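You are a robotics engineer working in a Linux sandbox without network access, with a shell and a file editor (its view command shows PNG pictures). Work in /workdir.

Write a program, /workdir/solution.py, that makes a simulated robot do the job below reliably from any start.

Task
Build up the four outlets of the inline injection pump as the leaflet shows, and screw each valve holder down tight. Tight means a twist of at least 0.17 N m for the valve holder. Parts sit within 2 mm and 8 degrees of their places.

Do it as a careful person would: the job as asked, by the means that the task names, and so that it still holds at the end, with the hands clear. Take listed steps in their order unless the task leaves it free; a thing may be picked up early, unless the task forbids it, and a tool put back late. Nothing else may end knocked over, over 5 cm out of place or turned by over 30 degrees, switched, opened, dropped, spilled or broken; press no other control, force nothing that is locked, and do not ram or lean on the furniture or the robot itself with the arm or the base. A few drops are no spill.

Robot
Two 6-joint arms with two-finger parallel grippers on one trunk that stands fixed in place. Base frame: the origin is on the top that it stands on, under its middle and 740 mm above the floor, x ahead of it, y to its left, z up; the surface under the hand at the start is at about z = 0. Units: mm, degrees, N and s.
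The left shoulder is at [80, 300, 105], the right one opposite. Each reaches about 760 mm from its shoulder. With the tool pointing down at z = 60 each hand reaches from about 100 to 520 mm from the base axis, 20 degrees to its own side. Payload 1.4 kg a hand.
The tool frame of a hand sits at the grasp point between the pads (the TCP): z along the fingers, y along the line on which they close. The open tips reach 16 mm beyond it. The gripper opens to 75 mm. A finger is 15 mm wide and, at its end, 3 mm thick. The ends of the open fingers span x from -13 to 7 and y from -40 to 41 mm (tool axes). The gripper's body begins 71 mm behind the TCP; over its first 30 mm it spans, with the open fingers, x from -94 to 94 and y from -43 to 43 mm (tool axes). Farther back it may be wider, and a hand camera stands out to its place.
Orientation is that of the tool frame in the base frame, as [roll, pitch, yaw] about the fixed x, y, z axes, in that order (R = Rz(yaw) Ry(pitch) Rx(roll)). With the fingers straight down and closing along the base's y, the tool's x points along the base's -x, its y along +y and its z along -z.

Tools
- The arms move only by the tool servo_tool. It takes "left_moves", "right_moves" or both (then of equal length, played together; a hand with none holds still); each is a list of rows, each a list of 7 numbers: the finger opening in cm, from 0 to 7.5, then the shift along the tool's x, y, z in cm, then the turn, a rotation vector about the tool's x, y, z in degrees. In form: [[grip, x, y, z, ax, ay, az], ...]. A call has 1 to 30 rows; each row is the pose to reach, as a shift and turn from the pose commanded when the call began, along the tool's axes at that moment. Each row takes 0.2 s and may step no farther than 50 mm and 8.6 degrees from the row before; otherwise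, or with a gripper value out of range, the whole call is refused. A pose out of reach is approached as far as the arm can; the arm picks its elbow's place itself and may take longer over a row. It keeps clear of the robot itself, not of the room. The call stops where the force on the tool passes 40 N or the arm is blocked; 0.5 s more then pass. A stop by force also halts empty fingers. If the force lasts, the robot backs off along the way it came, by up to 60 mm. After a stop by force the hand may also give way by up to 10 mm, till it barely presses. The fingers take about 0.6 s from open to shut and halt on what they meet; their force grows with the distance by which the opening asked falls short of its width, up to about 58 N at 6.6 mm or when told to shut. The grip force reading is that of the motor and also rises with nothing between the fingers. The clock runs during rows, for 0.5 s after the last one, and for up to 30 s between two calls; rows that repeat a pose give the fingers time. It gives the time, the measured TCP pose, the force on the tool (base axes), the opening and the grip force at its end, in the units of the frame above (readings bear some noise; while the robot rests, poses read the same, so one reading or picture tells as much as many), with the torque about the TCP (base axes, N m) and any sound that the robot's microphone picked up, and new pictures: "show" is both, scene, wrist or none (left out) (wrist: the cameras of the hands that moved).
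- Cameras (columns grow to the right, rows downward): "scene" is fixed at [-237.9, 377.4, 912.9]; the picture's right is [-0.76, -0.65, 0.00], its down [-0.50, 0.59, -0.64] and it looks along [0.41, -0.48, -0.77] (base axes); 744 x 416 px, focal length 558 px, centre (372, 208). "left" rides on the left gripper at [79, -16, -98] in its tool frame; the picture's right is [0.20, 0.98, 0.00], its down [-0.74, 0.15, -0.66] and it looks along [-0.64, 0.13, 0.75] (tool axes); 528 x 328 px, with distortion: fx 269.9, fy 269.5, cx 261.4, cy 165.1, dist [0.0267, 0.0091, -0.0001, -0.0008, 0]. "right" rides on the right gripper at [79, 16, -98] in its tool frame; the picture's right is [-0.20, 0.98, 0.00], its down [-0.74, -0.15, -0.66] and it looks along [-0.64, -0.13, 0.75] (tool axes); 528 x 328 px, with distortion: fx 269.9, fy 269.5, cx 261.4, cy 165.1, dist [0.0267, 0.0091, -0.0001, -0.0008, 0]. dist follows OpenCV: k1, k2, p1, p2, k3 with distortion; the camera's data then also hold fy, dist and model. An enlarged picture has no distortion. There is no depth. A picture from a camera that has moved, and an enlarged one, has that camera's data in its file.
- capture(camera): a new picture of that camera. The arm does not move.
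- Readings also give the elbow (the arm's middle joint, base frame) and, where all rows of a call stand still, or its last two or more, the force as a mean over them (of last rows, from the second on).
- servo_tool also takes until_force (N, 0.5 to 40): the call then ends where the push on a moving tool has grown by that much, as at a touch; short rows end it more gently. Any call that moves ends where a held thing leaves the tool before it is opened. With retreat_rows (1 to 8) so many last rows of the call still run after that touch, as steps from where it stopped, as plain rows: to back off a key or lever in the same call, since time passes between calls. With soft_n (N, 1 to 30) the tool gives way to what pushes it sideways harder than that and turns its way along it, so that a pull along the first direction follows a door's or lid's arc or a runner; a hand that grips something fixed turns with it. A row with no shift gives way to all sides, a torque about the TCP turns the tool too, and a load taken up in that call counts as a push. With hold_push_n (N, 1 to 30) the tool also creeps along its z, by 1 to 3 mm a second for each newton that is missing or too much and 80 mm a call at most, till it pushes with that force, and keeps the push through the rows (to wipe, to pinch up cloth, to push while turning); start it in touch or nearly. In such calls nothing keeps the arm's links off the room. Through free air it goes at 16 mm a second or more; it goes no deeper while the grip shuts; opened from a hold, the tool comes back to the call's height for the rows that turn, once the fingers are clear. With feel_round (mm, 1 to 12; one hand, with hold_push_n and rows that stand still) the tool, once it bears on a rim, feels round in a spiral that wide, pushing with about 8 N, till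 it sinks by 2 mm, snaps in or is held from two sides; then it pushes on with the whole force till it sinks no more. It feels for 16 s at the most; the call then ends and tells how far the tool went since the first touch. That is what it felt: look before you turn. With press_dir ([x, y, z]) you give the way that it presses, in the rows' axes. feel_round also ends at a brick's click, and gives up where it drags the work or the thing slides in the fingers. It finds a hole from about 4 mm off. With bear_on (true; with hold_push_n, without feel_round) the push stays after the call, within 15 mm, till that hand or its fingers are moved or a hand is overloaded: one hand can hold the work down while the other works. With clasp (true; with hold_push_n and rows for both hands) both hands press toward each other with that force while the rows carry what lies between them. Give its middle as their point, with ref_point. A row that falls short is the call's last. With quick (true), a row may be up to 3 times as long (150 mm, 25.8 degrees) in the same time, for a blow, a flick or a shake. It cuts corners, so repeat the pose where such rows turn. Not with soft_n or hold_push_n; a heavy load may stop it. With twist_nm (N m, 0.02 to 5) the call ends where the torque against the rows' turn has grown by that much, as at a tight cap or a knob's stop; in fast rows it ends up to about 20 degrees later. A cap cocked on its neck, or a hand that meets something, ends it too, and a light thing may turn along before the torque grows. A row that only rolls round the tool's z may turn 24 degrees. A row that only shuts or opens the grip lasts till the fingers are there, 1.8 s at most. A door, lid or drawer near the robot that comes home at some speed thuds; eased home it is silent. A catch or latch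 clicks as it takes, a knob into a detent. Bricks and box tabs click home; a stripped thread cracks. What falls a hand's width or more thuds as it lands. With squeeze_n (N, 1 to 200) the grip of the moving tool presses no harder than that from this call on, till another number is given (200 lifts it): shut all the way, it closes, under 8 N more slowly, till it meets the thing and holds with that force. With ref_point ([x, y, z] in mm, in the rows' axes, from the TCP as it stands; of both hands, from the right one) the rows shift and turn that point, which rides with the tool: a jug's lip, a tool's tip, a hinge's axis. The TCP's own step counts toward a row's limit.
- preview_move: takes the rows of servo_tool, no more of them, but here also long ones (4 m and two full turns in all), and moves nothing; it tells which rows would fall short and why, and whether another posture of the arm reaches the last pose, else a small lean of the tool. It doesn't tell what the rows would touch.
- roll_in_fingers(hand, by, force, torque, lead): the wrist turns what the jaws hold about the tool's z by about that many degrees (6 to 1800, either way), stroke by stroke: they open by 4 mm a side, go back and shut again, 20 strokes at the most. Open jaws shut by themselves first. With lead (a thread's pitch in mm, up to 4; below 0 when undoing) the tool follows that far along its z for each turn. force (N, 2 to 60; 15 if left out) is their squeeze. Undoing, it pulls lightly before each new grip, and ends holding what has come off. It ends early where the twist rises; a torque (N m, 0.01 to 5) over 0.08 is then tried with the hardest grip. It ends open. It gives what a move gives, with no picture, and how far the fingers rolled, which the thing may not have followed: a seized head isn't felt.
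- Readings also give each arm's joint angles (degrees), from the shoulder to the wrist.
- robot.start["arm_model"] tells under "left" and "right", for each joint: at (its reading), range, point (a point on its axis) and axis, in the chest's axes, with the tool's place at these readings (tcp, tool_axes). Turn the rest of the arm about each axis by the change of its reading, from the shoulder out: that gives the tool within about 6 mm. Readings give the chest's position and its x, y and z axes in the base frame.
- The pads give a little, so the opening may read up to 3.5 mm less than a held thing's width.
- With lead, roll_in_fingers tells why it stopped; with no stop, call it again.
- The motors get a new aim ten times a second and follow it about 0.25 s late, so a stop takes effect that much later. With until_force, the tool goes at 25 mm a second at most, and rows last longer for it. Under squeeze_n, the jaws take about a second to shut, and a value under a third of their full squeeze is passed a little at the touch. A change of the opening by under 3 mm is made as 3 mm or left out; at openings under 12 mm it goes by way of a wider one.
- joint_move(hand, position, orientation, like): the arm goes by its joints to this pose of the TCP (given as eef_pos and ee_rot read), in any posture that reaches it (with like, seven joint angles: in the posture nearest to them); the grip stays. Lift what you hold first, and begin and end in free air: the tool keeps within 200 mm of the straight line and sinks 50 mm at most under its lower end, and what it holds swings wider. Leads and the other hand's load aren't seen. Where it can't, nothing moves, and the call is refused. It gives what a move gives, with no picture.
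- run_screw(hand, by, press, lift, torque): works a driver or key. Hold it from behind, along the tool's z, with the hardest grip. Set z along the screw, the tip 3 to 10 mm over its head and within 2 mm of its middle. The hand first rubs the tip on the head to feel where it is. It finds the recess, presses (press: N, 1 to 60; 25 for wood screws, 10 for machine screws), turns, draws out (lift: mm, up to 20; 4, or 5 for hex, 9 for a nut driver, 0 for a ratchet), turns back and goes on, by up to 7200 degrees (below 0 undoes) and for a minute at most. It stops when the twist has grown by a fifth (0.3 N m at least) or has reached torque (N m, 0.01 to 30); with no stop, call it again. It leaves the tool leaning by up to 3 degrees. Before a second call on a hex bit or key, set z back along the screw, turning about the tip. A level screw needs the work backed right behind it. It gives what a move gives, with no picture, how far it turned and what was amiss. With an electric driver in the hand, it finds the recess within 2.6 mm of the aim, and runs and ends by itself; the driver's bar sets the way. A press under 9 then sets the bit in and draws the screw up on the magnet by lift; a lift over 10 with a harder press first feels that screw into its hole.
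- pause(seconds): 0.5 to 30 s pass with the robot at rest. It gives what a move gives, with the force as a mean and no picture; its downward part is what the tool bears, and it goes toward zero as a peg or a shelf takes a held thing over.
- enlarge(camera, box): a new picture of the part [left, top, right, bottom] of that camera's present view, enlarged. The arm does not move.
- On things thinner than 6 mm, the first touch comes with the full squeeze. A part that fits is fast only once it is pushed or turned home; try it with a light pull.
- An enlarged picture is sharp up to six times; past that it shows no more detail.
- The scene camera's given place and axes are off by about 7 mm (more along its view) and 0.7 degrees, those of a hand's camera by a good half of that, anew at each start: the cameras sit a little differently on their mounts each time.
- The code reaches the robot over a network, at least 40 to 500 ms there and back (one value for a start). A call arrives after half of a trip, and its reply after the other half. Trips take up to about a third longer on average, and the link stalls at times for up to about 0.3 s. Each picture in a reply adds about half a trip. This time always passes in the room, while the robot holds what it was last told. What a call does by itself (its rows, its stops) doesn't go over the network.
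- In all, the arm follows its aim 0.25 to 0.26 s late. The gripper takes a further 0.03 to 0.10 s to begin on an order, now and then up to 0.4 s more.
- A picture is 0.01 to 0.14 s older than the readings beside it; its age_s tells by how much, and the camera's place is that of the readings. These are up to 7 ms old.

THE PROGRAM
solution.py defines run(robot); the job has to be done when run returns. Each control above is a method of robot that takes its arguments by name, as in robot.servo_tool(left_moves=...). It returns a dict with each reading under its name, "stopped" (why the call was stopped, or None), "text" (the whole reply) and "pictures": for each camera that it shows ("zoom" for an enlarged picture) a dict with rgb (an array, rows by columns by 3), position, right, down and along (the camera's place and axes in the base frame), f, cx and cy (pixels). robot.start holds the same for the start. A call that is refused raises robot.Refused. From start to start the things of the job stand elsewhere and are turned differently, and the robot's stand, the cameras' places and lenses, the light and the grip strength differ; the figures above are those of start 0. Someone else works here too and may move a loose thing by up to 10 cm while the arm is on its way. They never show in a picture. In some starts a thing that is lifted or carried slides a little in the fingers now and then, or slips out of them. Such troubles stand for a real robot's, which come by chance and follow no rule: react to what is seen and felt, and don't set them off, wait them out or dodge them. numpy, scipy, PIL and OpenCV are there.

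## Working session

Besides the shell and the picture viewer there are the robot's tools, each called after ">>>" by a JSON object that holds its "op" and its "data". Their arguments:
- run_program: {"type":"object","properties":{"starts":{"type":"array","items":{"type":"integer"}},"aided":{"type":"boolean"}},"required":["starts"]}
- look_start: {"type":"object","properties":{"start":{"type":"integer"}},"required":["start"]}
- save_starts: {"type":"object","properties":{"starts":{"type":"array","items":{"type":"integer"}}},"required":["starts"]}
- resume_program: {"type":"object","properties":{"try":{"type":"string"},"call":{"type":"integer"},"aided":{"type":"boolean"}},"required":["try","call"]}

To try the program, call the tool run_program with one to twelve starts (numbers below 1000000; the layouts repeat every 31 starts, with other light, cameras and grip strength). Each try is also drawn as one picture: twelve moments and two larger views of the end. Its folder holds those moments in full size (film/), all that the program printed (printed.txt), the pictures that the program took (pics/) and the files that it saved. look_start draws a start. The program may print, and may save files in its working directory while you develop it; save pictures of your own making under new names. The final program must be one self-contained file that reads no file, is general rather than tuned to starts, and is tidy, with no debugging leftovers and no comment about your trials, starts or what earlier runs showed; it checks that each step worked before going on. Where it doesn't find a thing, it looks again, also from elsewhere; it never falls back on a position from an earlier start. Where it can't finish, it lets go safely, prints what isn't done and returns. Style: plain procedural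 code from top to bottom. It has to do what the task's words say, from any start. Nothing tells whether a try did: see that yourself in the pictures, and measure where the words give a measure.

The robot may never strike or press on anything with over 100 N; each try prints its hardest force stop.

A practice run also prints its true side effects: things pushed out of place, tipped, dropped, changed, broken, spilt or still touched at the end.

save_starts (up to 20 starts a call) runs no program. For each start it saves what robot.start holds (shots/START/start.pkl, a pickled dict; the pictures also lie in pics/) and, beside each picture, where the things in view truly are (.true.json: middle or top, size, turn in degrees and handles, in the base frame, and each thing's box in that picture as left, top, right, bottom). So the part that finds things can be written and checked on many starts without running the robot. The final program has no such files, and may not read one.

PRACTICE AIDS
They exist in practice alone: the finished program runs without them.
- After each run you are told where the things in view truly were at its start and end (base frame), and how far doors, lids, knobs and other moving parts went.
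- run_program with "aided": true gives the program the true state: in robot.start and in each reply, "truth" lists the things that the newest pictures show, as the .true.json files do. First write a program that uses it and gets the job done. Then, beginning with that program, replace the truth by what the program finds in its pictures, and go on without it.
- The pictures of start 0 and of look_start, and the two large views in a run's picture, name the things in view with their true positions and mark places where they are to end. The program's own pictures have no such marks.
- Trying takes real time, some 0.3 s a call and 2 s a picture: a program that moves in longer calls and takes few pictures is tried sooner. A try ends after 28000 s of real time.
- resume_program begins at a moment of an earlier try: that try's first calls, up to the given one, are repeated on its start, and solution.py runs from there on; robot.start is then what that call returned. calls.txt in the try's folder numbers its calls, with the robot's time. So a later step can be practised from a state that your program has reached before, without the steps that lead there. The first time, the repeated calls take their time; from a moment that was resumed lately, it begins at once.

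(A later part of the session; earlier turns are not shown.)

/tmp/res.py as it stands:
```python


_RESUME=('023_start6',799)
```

```bash
cd /workdir; ls; wc -l src/*.py; ls runs | tail -30; cat mk.sh; cat rs.sh; cat dev/rec.py
```

```text
__pycache__
base.py
dev
dl.py
ed.py
errm.py
kin.py
ld.py
meas.py
mk.sh
mont.py
old
pics
prof.py
pump_fit.pkl
py.sh
rs.sh
runs
shots
show_truth.py
solution.py
src
start0
t1.py
t10.py
t2.py
t3.py
t4.py
t5.py
t6.py
t7.py
t8.py
t9.py
topview.py
tray_fit.pkl
   81 src/a_geometry.py
  183 src/b_shapes.py
  201 src/c_vision.py
  109 src/d_arm.py
  212 src/e_moves.py
  191 src/f_looks.py
  201 src/g_survey.py
  139 src/h_plan.py
  255 src/i_handle.py
  230 src/j_search.py
   82 src/m_main.py
 1884 total
001_start0
003_start1
004_start1
005_start1
006_start1
007_start1
008_start1
009_start1
010_start2
011_start1
011_start4
011_start5
011_start7
012_start2
013_start2
014_start2
015_start2
016_start2
017_start2
018_start4
019_start0
019_start3
020_start0
020_start6
021_start0
022_start0
022_start6
023_start6
024_start6
#!/bin/bash
# mk.sh [extra files]  -> solution.py with the practice wrapper
cd /workdir; cat src/[a-y]_*.py "$@" dev/rec.py > solution.py; python3 -m py_compile solution.py && wc -l solution.py
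#!/bin/bash
# rs.sh run call [extra python]  -> solution.py that resumes from that checkpoint
cd /workdir; printf "\n\n_RESUME=('$1',$2)\n$3\n" > /tmp/res.py; ./mk.sh /tmp/res.py

# ======== practice-only recording wrapper
import pickle as _pk, time as _tm, traceback as _tb, os as _os, builtins as _bi, glob as _gl
np.set_printoptions(suppress=True,linewidth=200)
_LOG=[];_N=[0];_OUT=[None];_HOOK=globals().get('_HOOK',[]);_RESUME=globals().get('_RESUME')
_T0=[_tm.time()];_SAID=[];_LIMIT=globals().get('_LIMIT',3600);_TROUBLES=globals().get('_TROUBLES',5)
def _log(*a):
    if _OUT[0] is None: _OUT[0]=open('detail.txt','w')
    _bi.print('%4d'%_N[0],*a,file=_OUT[0],flush=True)
def print(*a):
    _SAID.append(str(a[0]));_log('##',*a);_bi.print(_N[0],*a)
def _pack(r):
    d=dict(r);d['pictures']={c:{**{k:v for k,v in p.items() if k!='rgb'},'png':cv2.imencode('.png',np.asarray(p['rgb']),[16,1])[1]} for c,p in r.get('pictures',{}).items()};return d
class _Rec:
    def __init__(s,r): s.r=r;s.start=r.start;s.Refused=r.Refused;_LOG.extend([('skip',{},'')]*_N[0]);_LOG.append(('start',{},_pack(r.start)))
    def __getattr__(s,n):
        f=getattr(s.r,n)
        def g(**k):
            for h in _HOOK: k=h(n,k) or k
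            if _tm.time()-_T0[0]>_LIMIT or sum(l.startswith('Trouble') for l in _SAID)>_TROUBLES: raise KeyboardInterrupt('dev limit')
            try: r=f(**k)
            except s.Refused as e: _log('REFUSED',n,e);raise
            _LOG.append((n,k,_pack(r)));_N[0]+=1
            if r.get('stopped'): _log('   [stopped: %s]'%r['stopped'])
            if n=='servo_tool' and any(w in r['text'] for w in('thud','crack','click')): _log('   [sound]',[l for l in r['text'].split(chr(10)) if any(w in l for w in('thud','crack','click'))])
            return r
        return g
def _ps(T): return '(%.1f %.1f %.1f lean %.0f head %.0f)'%(*T[:3,3],lean_of(T),np.degrees(np.arctan2(T[1,2],T[0,2])) if lean_of(T)>2 else yaw_of(T))
_ST=[]
def _trace(name,before=None,after=None):
    f=globals()[name]
    def g(*a,**k):
        if before: before(*a,**k)
        _ST.append(name);t=_tm.process_time()
        try: r=f(*a,**k)
        finally: _ST.pop()
        if after: after(r,_tm.process_time()-t,*a,**k)
        return r
    globals()[name]=g
def _tilt(h): return round(np.degrees(np.arctan2(h[0,2],-h[2,2])))
def _traces():
    _trace('advance',lambda:_save('%d'%_N[0]))
    _trace('recover',lambda p:(setattr(S,'_at',p),_save('%d'%_N[0]),delattr(S,'_at'),_log('RECOVER',p.round())))
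    _trace('survey',None,lambda r,t:_log('survey',S.cal.round(1),_ps(S.pump.pose),_ps(S.board.pose),'cpu %.0f'%t))
    _trace('plan',None,lambda r,t,p,i:_log('PLAN',p.kind.name,'bore',i,_ps(pose_of(p)),r and('tilt',_tilt(r[1]),'yaw',round(yaw_of(r[0])),r[2]),'cpu %.1f'%t))
    _trace('measure');_trace('locate',None,lambda r,t,pics,a,w=0:(not r.good or w or norm(r.x[:3])>2) and 'register' not in _ST and ('measure' not in _ST or w<4 and r.count>150) and 'locate_nearer' not in _ST and _log('     locate',a.name,w,r.x.round(1),round(r.score,2),r.count))
    _trace('refit',None,lambda r,t,pics,p,*a:_ST and _ST[-1] in('watch','sits') and _log('   ',_ST[-1],r.x.round(1),round(r.score,2),r.count,*(('err',untwist(inv(S._goal())@tool()).round(1)) if _ST[-1]=='watch' else())))
    _trace('watch');_trace('register');_trace('locate_nearer')
    _trace('take',lambda p,turn,hold,w:setattr(S,'_goal',lambda:pose_of(p)@turn@hold),lambda r,t,p,turn,hold,w:_log('  taken',untwist(hold@inv(S.hold)).round(1),S.width))
    _trace('fit',None,lambda r,t,*a:_ST and _ST[-1]=='check_hold' and a[4][0]<1 and setattr(S,'_h',(r.x.round(1),round(r.score,2))))
    _trace('check_hold',lambda p:setattr(S,'_old',S.hold),lambda r,t,p:S._old is not S.hold and _log('    HOLD CHANGED',untwist(S._old@inv(S.hold)).round(1),*S._h))
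    _trace('foot_in_bore',None,lambda r,t,i:_log('    foot',r.round(1),'held',*S._h,S.reply[S.arm.hand+'_force'],S.width))
    _trace('sits',None,lambda r,t,p,i:_log('  SITS' if r else '  NOT SITTING',p.kind.name,i,'clock',S.reply['clock']))
    _trace('tap',lambda *a:print('tap'))
    _trace('set_aside',lambda:print('set aside',S.held.kind.name,_tilt(S.hold)))
    _trace('turn_holder',None,lambda r,t,i,h,z,a,**k:_log('    turn',round(a),np.round(r,1),'Mz',twist_felt(),S.reply[S.arm.hand+'_force'],S.width))
    _trace('watch_holder',None,lambda r,t,*a,**k:_log('   holder',np.round(r,1)))
    _trace('screw',None,lambda r,t,p:_log('  TIGHT',p.bore,S.reply['clock']))
    _trace('identify',None,lambda r,t,pics,p,c:_log('    identify',p.kind.name,_ps(r.pose),round(r.score,2),'cpu %.1f'%t))
    _trace('examine',lambda c:(setattr(S,'_pt',c),_save('e%d'%_N[0]),_log('  examine',c.round())),lambda r,t,c:(_log if 'survey' in _ST else print)('examined',c.round(),r and (r.kind.name,_ps(pose_of(r)),r.bore)))
    _trace('search',None,lambda r,t,pics,*a:_log('  searched',len(pics),'cpu %.1f'%t,'missing',[p.kind.name for p in missing()]))
    _trace('look_again',None,lambda r,t:_log('  looked again',len(r),'of',len(S.before)))
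_run=run
def run(robot):
    t=_T0[0]=_tm.time();_traces()
    try:
        if _RESUME:
            _N[0]=_RESUME[1];_restore(_Rec(robot),*_RESUME)
            if '_resumed' in globals(): _resumed()
            else:
                if hasattr(S,'_at'):
                    try: recover(vars(S).pop('_at'))
                    except RuntimeError as e: print('Trouble',e)
                build();withdraw()
        else: _run(_Rec(robot))
    except KeyboardInterrupt: print('dev limit')
    except BaseException: print(_tb.format_exc()[-900:])
    print('clock',S.reply['clock'],'pics',sum(len(r['pictures']) for _,_,r in _LOG if isinstance(r,dict)),'real s',round(_tm.time()-t),'cpu',round(_tm.process_time()))
    _pk.dump(_LOG,open('log.pkl','wb'))
_NAMES=('PUMP','BOARD','BARREL','VALVE','WASHER','SPRING','HOLDER')
class _P(_pk.Pickler):
    def persistent_id(s,o):
        if o is getattr(S,'robot',None): return 'robot'
        if isinstance(o,SimpleNamespace):
            for n in _NAMES:
                if o is globals()[n]: return n
            for i,k in enumerate(KINDS):
                if o is k: return 'K%d'%i
class _U(_pk.Unpickler):
    def persistent_load(s,n): return None if n=='robot' else KINDS[int(n[1])] if n[0]=='K' else globals()[n]
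def _save(name):
    _P(open('ck_%s.pkl'%name,'wb')).dump({**vars(S),'reply':None,'_goal':None,'_n':_N[0]});_log('ck')
def _restore(robot,run,name):
    d=_U(open(_gl.glob('/workdir/runs/%s*/ck_%s.pkl'%(run,name))[0],'rb')).load();vars(S).update({'back':0,'lag':0,'last_seen':None,'knocked':False,**d});S.robot=robot;note(robot.start)
    for p in S.before+[S.lens]: p.field=cv2.GaussianBlur(directions(p.im),(0,0),1.6);p.doubt=2.6
```

```bash
cd /workdir; cat src/a_geometry.py src/b_shapes.py src/c_vision.py
```

```text
"""Build up the four outlets of the inline injection pump.

The scene camera finds the pump, the parts board and the leaflets. The hand camera fits edge models of them to
calibrate the arm, and to line up each part with its bore. Units are mm, degrees and N.
"""
import functools
import itertools
from types import SimpleNamespace

import cv2
import numpy as np
from numpy.linalg import inv, norm
from scipy.spatial import ConvexHull
from scipy.spatial.transform import Rotation

S = SimpleNamespace()


def need(condition, trouble):
    if not condition:
        raise RuntimeError(trouble)


# ---------------------------------------------------------------- poses

def pose(position=(0, 0, 0), turn=(0, 0, 0)):
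    """A 4x4 pose from a position and a rotation vector."""
    T = np.eye(4)
    T[:3, :3] = cv2.Rodrigues(np.radians(np.asarray(turn, float)))[0]
    T[:3, 3] = position
    return T


def flat(x, y, z=0.0, yaw=0.0):
    return pose((x, y, z), (0, 0, yaw))


def shifted(T, dz):
    return pose((0, 0, dz)) @ T


def twist(v):
    return pose(v[:3], v[3:])


def untwist(T):
    return np.r_[T[:3, 3], Rotation.from_matrix(T[:3, :3]).as_rotvec(degrees=True)]


def apply(T, points):
    return np.asarray(points, float) @ T[:3, :3].T + T[:3, 3]


def unit(v):
    return v / (norm(v, axis=-1, keepdims=True) + 1e-12)


def yaw_of(T):
    return np.degrees(np.arctan2(T[1, 0], T[0, 0]))


def lean_of(T):
    return np.degrees(np.arccos(np.clip(T[2, 2], -1, 1)))


def level(T, z):
    """The upright pose at height z that is nearest to T."""
    return flat(T[0, 3], T[1, 3], z, yaw_of(T))


def wrap(angle, period=360.0):
    return (angle + period / 2) % period - period / 2


def from_axes(x, y, z, position):
    u, _, v = np.linalg.svd(np.c_[x, y, z].astype(float))
    T = pose(position)
    T[:3, :3] = u @ v
    return T


# ---------------------------------------------------------------- shapes
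# A shape has edges (rings, lines and rods, whose outline depends on the view), convex solids that hide things and
# stand in the hand's way, and marks: the level edges by which it is swept for.

def shape(edges, bodies, marks=None, step=2.5):
    bodies = [np.asarray(points, float) for points in bodies]
    corners = np.vstack(bodies) if bodies else np.zeros((1, 3))
    middle = (corners.min(0) + corners.max(0)) / 2
    return SimpleNamespace(edges=edges, marks=marks, step=step, corners=corners, middle=middle,
                           radius=norm(corners - middle, axis=1).max(),
                           solids=[np.unique(ConvexHull(points).equations.round(5), axis=0) for points in bodies])


def box(x0, x1, y0, y1, z0, z1):
    return [(x, y, z) for x in (x0, x1) for y in (y0, y1) for z in (z0, z1)]


def polygon(r, z, sides):
    return [(r * np.cos(a), r * np.sin(a), z) for a in np.arange(sides) * 2 * np.pi / sides]


def post(r, z0, z1, sides=20):
    return polygon(r, z0, sides) + polygon(r, z1, sides)


def ring(r, z, x=0.0, y=0.0):
    return [('ring', np.array([x, y, z], float), r)]


def line(a, b):
    return [('line', np.array(a, float), np.array(b, float))]


def rod(a, b, r, outward=None):
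    return [('rod', np.array(a, float), np.array(b, float), r, outward)]


def loop(points):
    return sum((line(a, b) for a, b in zip(points, points[1:] + points[:1])), [])


def rectangle(x0, x1, y0, y1, z):
    return loop([(x0, y0, z), (x1, y0, z), (x1, y1, z), (x0, y1, z)])


def rounded_block(x, y, z0, z1, r):
    """The top and upright edges of a block with rounded edges."""
    edges = []
    for s in (1, -1):
        edges += rod((r - x, s * (y - r), z1 - r), (x - r, s * (y - r), z1 - r), r, (0, s, 1))
        edges += rod((s * (x - r), r - y, z1 - r), (s * (x - r), y - r, z1 - r), r, (s, 0, 1))
        for t in (1, -1):
            edges += rod((s * (x - r), t * (y - r), z0), (s * (x - r), t * (y - r), z1 - r), r, (s, t, 0))
    return edges


def turned(pieces, edges=(), bodies=(), step=1.4):
    """A turned part, from the convex pieces of its profile, each a list of (radius, height), and what else it has."""
    edges = list(edges)
    for piece in pieces:
        edges += sum((ring(r, z) for r, z in piece), [])
        for (r, low), (next_r, high) in zip(piece, piece[1:]):
            if r == next_r and high - low > 2.2:
                edges += rod((0, 0, low + 0.5), (0, 0, high - 0.5), r)
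    return shape(edges, [sum((polygon(r, z, 20) for r, z in piece), []) for piece in pieces] + list(bodies), step=step)


def outline(edges, step, eye):
    """Points along the edges as seen from the eye, and the edges' directions there."""
    points, ways = [], []
    for kind, a, b, *rest in edges:
        if kind == 'ring':
            n = max(10, int(2 * np.pi * b / step))
            c, s = np.cos((np.arange(n) + 0.5) * 2 * np.pi / n), np.sin((np.arange(n) + 0.5) * 2 * np.pi / n)
            points.append(a + b * np.array([c, s, 0 * c]).T)
            ways.append(np.array([-s, c, 0 * c]).T)
            continue
        n, way = max(2, int(norm(b - a) / step / 1.5)), unit(b - a)
        along = a + np.outer((np.arange(n) + 0.5) / n, b - a)
        shifts = [np.zeros(3)]
        if kind == 'rod':
            r, outward = rest
            toward = eye - a - way * (way @ (eye - a))
            c = min(0.999, r / (norm(toward) + 1e-9))
            across = np.sqrt(1 - c * c) * np.cross(way, unit(toward))
            normals = [c * unit(toward) + s * across for s in (1, -1)]
            shifts = [r * m for m in normals if outward is None or m @ outward > 1]
        for shift in shifts:
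            points.append(along + shift)
            ways.append(np.tile(way, (n, 1)))
    return np.vstack(points), np.vstack(ways)


def hidden(points, eye, things):
    """Which points the things (pose, shape) hide from the eye."""
    out, rays = np.zeros(len(points), bool), unit(points - eye)
    for T, form in things:
        middle = apply(T, form.middle) - eye
        near = ~out & (middle @ middle - (rays @ middle) ** 2 < form.radius ** 2)
        if not near.any():
            continue
        p, e = apply(inv(T), points[near]), apply(inv(T), eye)
        hit = np.zeros(len(p), bool)
        for planes in form.solids:
            start = p @ planes[:, :3].T + planes[:, 3] + 0.06
            rate = (e - p) @ planes[:, :3].T
            t = -start / np.where(np.abs(rate) < 1e-9, 1e-9, rate)
            hit |= np.where(rate < 0, t, 0).max(1).clip(0) < np.where(rate >= 0, t, 1).min(1).clip(max=1)
        if form is PUMP:
            mouth = p + (e - p) * (-p[:, 2:] / (e[2] - p[:, 2:]))
            for u in BORES:
                hit &= ~((norm(p[:, :2] - (u, 0), axis=1) < 11.4) & (norm(mouth[:, :2] - (u, 0), axis=1) < 10.9))
        out[near] = hit
    return out


def distances(points, things, most=60.0):
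    """How far each point lies outside the things, or a little less."""
    best = np.full(len(points), float(most))
    for T, form in things:
        if norm(points - apply(T, form.middle), axis=1).min() < form.radius + most:
            p = apply(inv(T), points)
            for planes in form.solids:
                best = np.minimum(best, (p @ planes[:, :3].T + planes[:, 3]).max(1))
    return best


@functools.cache
def fingers(width, margin):
    """The two fingers and the gripper's body in the tool frame, grown by a margin."""
    bodies = [box(-60, 12, -70, 70, -92, -62)]
    for s in (1, -1):
        for sections in ([(15.5 + margin, -6, 3.0), (-5, -22, 6.6)], [(-5, -22, 6.6), (-66, -80, 30)]):
            bodies.append([(x, s * y, z) for z, back, thick in sections for x in (6.7 + margin, back - margin)
                           for y in (width / 2 - margin, width / 2 + thick + margin)])
    return shape([], bodies)


# The fingertips' reach beyond the tool's origin, and the turn that points the fingers down.
TIP = 17.5
FLIP = pose(turn=(0, 180, 0))

# The pump's frame lies in its top face, x along the bores and away from the governor.
PUMP_TOP = 125.5
BORES = (-75.0, -25.0, 25.0, 75.0)
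MOUTHS = sum((ring(11.45, 0, u) for u in BORES), [])
PUMP = shape(
    MOUTHS + sum((ring(16.5, 0.2, u) for u in BORES), []) + rounded_block(105, 24, -58, 0, 3)
    + rectangle(-119.5, 119.5, -54.7, 54.7, -113),
    [box(-104, 104, -23, 23, -110, -0.1), box(-104, 104, -32, 32, -113, -61), box(-89, 89, -27, 0, -60, -24),
     box(-149, -105, -36, 36, -113, -15), box(100, 142, -27, 27, -113, -61), box(-119, 119, -54, 54, -126, -113.3)],
    MOUTHS * 2 + rectangle(-104, 104, -23, 23, 0) + rectangle(-147, -108, -34, 34, -15)
    + line((-110, -55, -113), (110, -55, -113)))

# The parts' frames lie at their feet, z up.
BARREL = turned([[(6.5, 0), (8, 1.5), (8, 38.6)], [(11, 38.9), (11, 46.8), (10.5, 47.3)]], ring(4, 47.4))
VALVE = turned([[(11, 0.3), (11, 3.6), (10.8, 4.3)], [(7, 4.3), (7, 15.05), (6.1, 16.35)],
                [(3, 16.35), (3, 20.9), (1.85, 22.3)]])
WASHER = turned([[(11.1, 0.4), (11.1, 1.65)]], ring(7.45, 1.75) + ring(7.45, 0.3))
SPRING = turned([[(5.75, 1.2), (5.75, 17.9)]], ring(3.75, 18.3) + ring(3.75, 0.8), step=1.0)
HOLDER = turned(
    [[(11, 0), (11, 10)], [(6, 36), (6, 47)]],
    ring(1.7, 47.1) + loop(polygon(12.7, 35.5, 6)) + loop(polygon(12.7, 17, 6))
    + sum((line(a, a[:2] + (35,)) for a in polygon(12.7, 18, 6)), []),
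    [post(12.7, 17, 35.5, 6), post(10.5, 10, 17)])

# The board's frame lies on the table under its middle; the rows of parts follow each other along x.
COLUMNS = (-67.5, -22.5, 22.5, 67.5)
BOARD = shape(
    rectangle(-100, 100, -95, 95, 11.7) + rectangle(-95, -61, -90, 90, 44)
    + sum((rectangle(15, 45, v - 4, v + 4, 20) for v in COLUMNS), []),
    [box(-95, -61, -90, 90, 0, 44), box(-99, 99, -94, 94, 0, 11.7)] + [box(15, 45, v - 4, v + 4, 11, 20) for v in COLUMNS],
    rectangle(-100, 100, -95, 95, 12) + rectangle(-95, -61, -90, 90, 44)
    + sum((ring(11, 59, -78, v) + ring(11, 16, -22, v) + ring(11, 20, 30, v) + ring(6, 26, 80, v) for v in COLUMNS), []))

CROWN = shape([], [box(-88, 88, -13, 13, 0, 45)])
IDLE_ARM = shape([], [post(50, 0, 450)])
TABLE = shape([], [box(-900, 900, -1200, 1200, -50, 0)])
MAST = shape([], [post(50, 0, 80), post(25, 0, 700)])
ARM_FOOT = shape([], [post(42, 0, 110), box(-40, 40, -100, 100, 0, 8)])
LEAFLETS = shape([], [[(x + 0.55 * z, y, z) for x in (0, 300) for y in (-900, 900) for z in (0, 270)]])


# ---------------------------------------------------------------- pictures

def features(rgb, blur):
    """Brightness and two colour contrasts, scaled so that their edges count about alike."""
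    im = cv2.GaussianBlur(rgb.astype('f4'), (0, 0), blur)
    log = np.log(im + 12)
    return np.dstack([np.sqrt(im.mean(2) + 10) / 5.5, 1.2 * (log[..., 0] - log[..., 2]),
                      2.5 * (log[..., 1] - log.mean(2))]).astype('f4')


def gradients(im):
    return cv2.Sobel(im, -1, 1, 0) / 8, cv2.Sobel(im, -1, 0, 1) / 8


def prepare(raw, camera=None):
    """A picture without distortion, with its gradients and its camera's pose."""
    rgb, f, centre = np.asarray(raw['rgb']), raw['f'], np.array([raw['cx'], raw['cy']]) - 0.5
    if 'dist' in raw:
        K = np.array([[f, 0, centre[0]], [0, raw['fy'], centre[1]], [0, 0, 1]])
        plain = np.array([[f, 0, centre[0]], [0, f, centre[1]], [0, 0, 1]])
        maps = cv2.initUndistortRectifyMap(K, np.array(raw['dist'], float), None, plain, rgb.shape[1::-1], cv2.CV_32FC1)
        rgb = cv2.remap(rgb, *maps, cv2.INTER_CUBIC, borderMode=cv2.BORDER_REPLICATE)
    if camera is None:
        camera = from_axes(raw['right'], raw['down'], raw['along'], raw['position'])
    im = features(rgb, 0.8)
    gx, gy = gradients(im)
    return SimpleNamespace(rgb=rgb, im=im, gx=gx, gy=gy, field=cv2.GaussianBlur(directions(im), (0, 0), 1.6),
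                           f=f, centre=centre, camera=camera, cover=[], changed=1, doubt=2.6)


def project(pic, points):
    p = apply(inv(pic.camera), points)
    return p[..., :2] / np.maximum(p[..., 2:], 1) * pic.f + pic.centre


def in_view(pic, points, margin=6):
    uv = project(pic, points)
    ahead = apply(inv(pic.camera), points)[..., 2] > 20
    return ahead & (uv > margin).all(-1) & (uv < np.array(pic.rgb.shape[1::-1]) - 1 - margin).all(-1)


def sample(im, uv):
    return cv2.remap(im, uv.astype('f4'), None, cv2.INTER_LINEAR)


def seen_edges(pic, things, others):
    """The things' edge points that the picture can show, with their pixels and their normals in the picture."""
    eye, points, ways = pic.camera[:3, 3], [], []
    for T, form in things:
        p, w = outline(form.edges, form.step, apply(inv(T), eye))
        points.append(apply(T, p))
        ways.append(w @ T[:3, :3].T)
    points, ways = np.vstack(points), np.vstack(ways)
    keep = in_view(pic, points)
    keep[keep] = ~hidden(points[keep], eye, things + others + pic.cover)
    return points[keep], ways[keep]


def normals_of(pic, points, ways):
    uv = project(pic, points)
    t = unit(project(pic, points + 0.1 * ways) - uv)
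    return uv, np.c_[t[:, 1], -t[:, 0]]


def contrast(pic, uv, normals):
    """The strength of edges across the normals at uv (points by places by 2)."""
    return norm(sample(pic.gx, uv) * normals[:, None, :1] + sample(pic.gy, uv) * normals[:, None, 1:], axis=2)


def nearest_edges(pic, uv, normals, reach):
    """How far along each normal the likeliest edge lies, and how clear it is."""
    steps = np.arange(-reach - 1, reach + 1.01, 0.5)
    places = uv[:, None] + normals[:, None] * steps[:, None]
    g = sum(contrast(pic, places + k * normals[:, None, ::-1] * (-1, 1), normals) for k in (-1.5, 0, 1.5)) / 3
    peaks = (g[:, 1:-1] >= g[:, :-2]) & (g[:, 1:-1] > g[:, 2:])
    merit = peaks * np.sqrt(g[:, 1:-1]) * np.exp(-0.5 * (steps[1:-1] / (0.7 * reach)) ** 2)
    i, j = np.arange(len(uv)), merit.argmax(1) + 1
    a, b, c = g[i, j - 1], g[i, j], g[i, j + 1]
    offset = steps[j] + np.clip(0.25 * (a - c) / np.minimum(a - 2 * b + c, -1e-9), -0.5, 0.5)
    return offset, (merit.max(1) > 0) * b * b / (b * b + 0.015 ** 2)


def support(pic, uv, normals):
    """From about 0 to 1 for each point: is there an edge that runs its way?"""
    across = contrast(pic, uv[:, None], normals)[:, 0] ** 2
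    along = contrast(pic, uv[:, None], normals[:, ::-1] * (-1, 1))[:, 0] ** 2
    return (across - along) / (across + along + 0.02 ** 2)


def fit(pics, things, others, pivot, sigma, reaches):
    """Move the things as one, about the pivot, till their edges lie on those in the pictures.

    sigma tells how far each of the six motions is to be expected; reaches are the search distances (mm), round by
    round. Gives the motion, what the pictures alone tell about it, and a score for the match.
    """
    prior, x = np.diag(1 / np.square(np.asarray(sigma, float))), np.zeros(6)
    motion, info, seen = np.eye(4), np.zeros((6, 6)), []
    for k, reach in enumerate(reaches):
        if k % 3 == 0:
            moved = [(motion @ T, form) for T, form in things]
            seen = [(pic, *seen_edges(pic, moved, others), inv(motion)) for pic in pics]
            seen = [entry for entry in seen if len(entry[1]) > 3]
        info, pull, frame = np.zeros((6, 6)), -prior @ x, motion @ pivot
        for pic, points, ways, back in seen:
            points = apply(motion @ back, points)
            uv, normals = normals_of(pic, points, ways)
            p = apply(inv(pic.camera), points)
            pixels = max(1.5, reach * pic.f / np.median(p[:, 2]))
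            offset, weight = nearest_edges(pic, uv, normals, pixels)
            weight = weight / (1 + (3 * offset / pixels) ** 2) / max(0.6, pixels / 3) ** 2
            g = np.c_[normals, -(normals * p[:, :2]).sum(1) / p[:, 2]] * pic.f / p[:, 2:] @ pic.camera[:3, :3].T
            J = np.c_[g @ frame[:3, :3], np.radians(np.cross(points - frame[:3, 3], g)) @ frame[:3, :3]]
            info += J.T @ (J * weight[:, None])
            pull += J.T @ (weight * offset)
        x += np.linalg.solve(info + prior, pull)
        motion = pivot @ twist(x) @ inv(pivot)
    marks = [support(pic, *normals_of(pic, apply(motion @ back, points), ways)) for pic, points, ways, back in seen]
    marks = np.concatenate(marks + [np.zeros(5)])
    return SimpleNamespace(motion=motion, x=x, info=info, score=marks.mean(), count=len(marks) - 5)


def grid(centre, half, cell, z):
    xs, ys = (centre[k] + np.arange(-round(half[k] / cell), round(half[k] / cell) + 1) * cell for k in (0, 1))
    return np.dstack(np.meshgrid(xs, ys) + (np.full((len(ys), len(xs)), z),))


def directions(im):
    """The direction of the edges in a picture, as a doubled angle."""
    gx, gy = gradients(im)
    field = np.dstack([(gx * gx - gy * gy).sum(2), 2 * (gx * gy).sum(2)])
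    return field / ((gx * gx + gy * gy).sum(2, keepdims=True) + 0.03 ** 2)


def align(pic, things, others, reach):
    """The turn about the camera, by up to reach degrees, that fits the things to the picture. Where the reach is wide,
    the camera's roll and its distance are in doubt as well."""
    points, ways = seen_edges(pic, things, others)
    if len(points) < 10:
        return np.eye(4)
    points, ways = (a[::1 + len(points) // 700] for a in (points, ways))
    x, y = normals_of(pic, points, ways)[1].T
    turns = Rotation.from_rotvec(grid((0, 0), (reach, reach), 160 / pic.f, 0).reshape(-1, 3), degrees=True).as_matrix()
    best = (-np.inf, None)
    for z, roll in itertools.product((-12, 0, 12), (-5, -2.5, 0, 2.5, 5)) if reach > 3 else [(0, 0)]:
        p = apply(flat(0, 0, z, roll) @ inv(pic.camera), points) @ turns.transpose(0, 2, 1)
        scores = (sample(pic.field, p[..., :2] / p[..., 2:] * pic.f + pic.centre) * np.c_[x * x - y * y, 2 * x * y]).sum((1, 2))
        turn = from_axes(*turns[scores.argmax()].T, (0, 0, 0))
        best = max(best, (scores.max(), turn @ flat(0, 0, z, roll)), key=lambda found: found[0])
    return pic.camera @ best[1] @ inv(pic.camera)


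def edge_field(pics, places, cell):
    """The direction of edges over a level grid of places, as the pictures show it."""
    total, count = 0, 0
    for pic in pics:
        pixels = cell * pic.f / norm(places.mean((0, 1)) - pic.camera[:3, 3])
        field = directions(sample(cv2.GaussianBlur(pic.im, (0, 0), max(0.3, 0.4 * pixels)), project(pic, places)))
        valid = cv2.erode(in_view(pic, places, 2).astype('u1'), None)[..., None]
        total = total + valid * field
        count = count + valid
    return cv2.GaussianBlur((total / np.maximum(count, 1)).astype('f4'), (0, 0), 0.6)


def match(field, points, ways, size):
    """How well edges through the points (in cells, within size) match the field, at each shift."""
    cells, (x, y) = np.round(points[:, :2]).astype(int).clip(-size, size) + size, unit(ways[:, :2]).T
    stamp = np.zeros((2 * size + 1, 2 * size + 1, 2), 'f4')
    np.add.at(stamp, (cells[:, 1], cells[:, 0]), np.c_[y * y - x * x, -2 * x * y])
    return cv2.matchTemplate(field, stamp, cv2.TM_CCORR)


def sweep(pics, form, centre, half, cell, yaws):
    """The upright pose within half of the centre at which the thing's marks match best."""
    points, ways = outline(form.marks, cell, np.zeros(3))
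    size = int(norm(points[:, :2], axis=1).max() / cell) + 2
    layers = [(points[:, 2] == h, edge_field(pics, grid(centre, np.add(half, size * cell), cell, centre[2] + h), cell))
              for h in np.unique(points[:, 2])]
    scores = np.array([sum(match(field, apply(turn, points[k]) / cell, apply(turn, ways[k]), size) for k, field in layers)
                       for turn in (flat(0, 0, 0, yaw) for yaw in yaws)])
    n, i, j = np.unravel_index(scores.argmax(), scores.shape)
    return flat(*(centre[:2] + (np.array([j, i]) - (np.array(scores.shape[:0:-1]) - 1) / 2) * cell), centre[2], yaws[n])


def colours(pic, points):
    """The picture's brightness and colour contrasts at the points."""
    return sample(pic.im, project(pic, points)[None])[0] if len(points) else np.zeros((0, 3))


def changes(pic, before):
    """Where the picture differs from an earlier one from the same posture, apart from the exposure and soft shadows."""
    grey = [cv2.cvtColor(p.rgb, cv2.COLOR_RGB2GRAY) for p in (pic, before)]
    flow = cv2.DISOpticalFlow_create(cv2.DISOPTICAL_FLOW_PRESET_MEDIUM).calc(*grey, None)
    pixels = np.dstack(np.meshgrid(*map(np.arange, grey[0].shape[::-1]))) + cv2.GaussianBlur(flow, (0, 0), 6)
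    now, then = pic.im, sample(before.im, pixels.clip(0, np.array(grey[0].shape[::-1]) - 1))
    then[..., 0] *= np.median(now[..., 0] / then[..., 0])
    then += (cv2.medianBlur((128.5 + 100 * (now - then)).clip(0, 255).astype('u1'), 91) - np.float32(128)) / 100
    beyond = [np.maximum(a - cv2.dilate(b, None), cv2.erode(b, None) - a) for a, b in ((now, then), (then, now))]
    changed = (norm(np.maximum(*beyond).clip(0), axis=2) > 0.11).astype('u1')
    return cv2.morphologyEx(cv2.medianBlur(changed, 3), cv2.MORPH_CLOSE, None)
```

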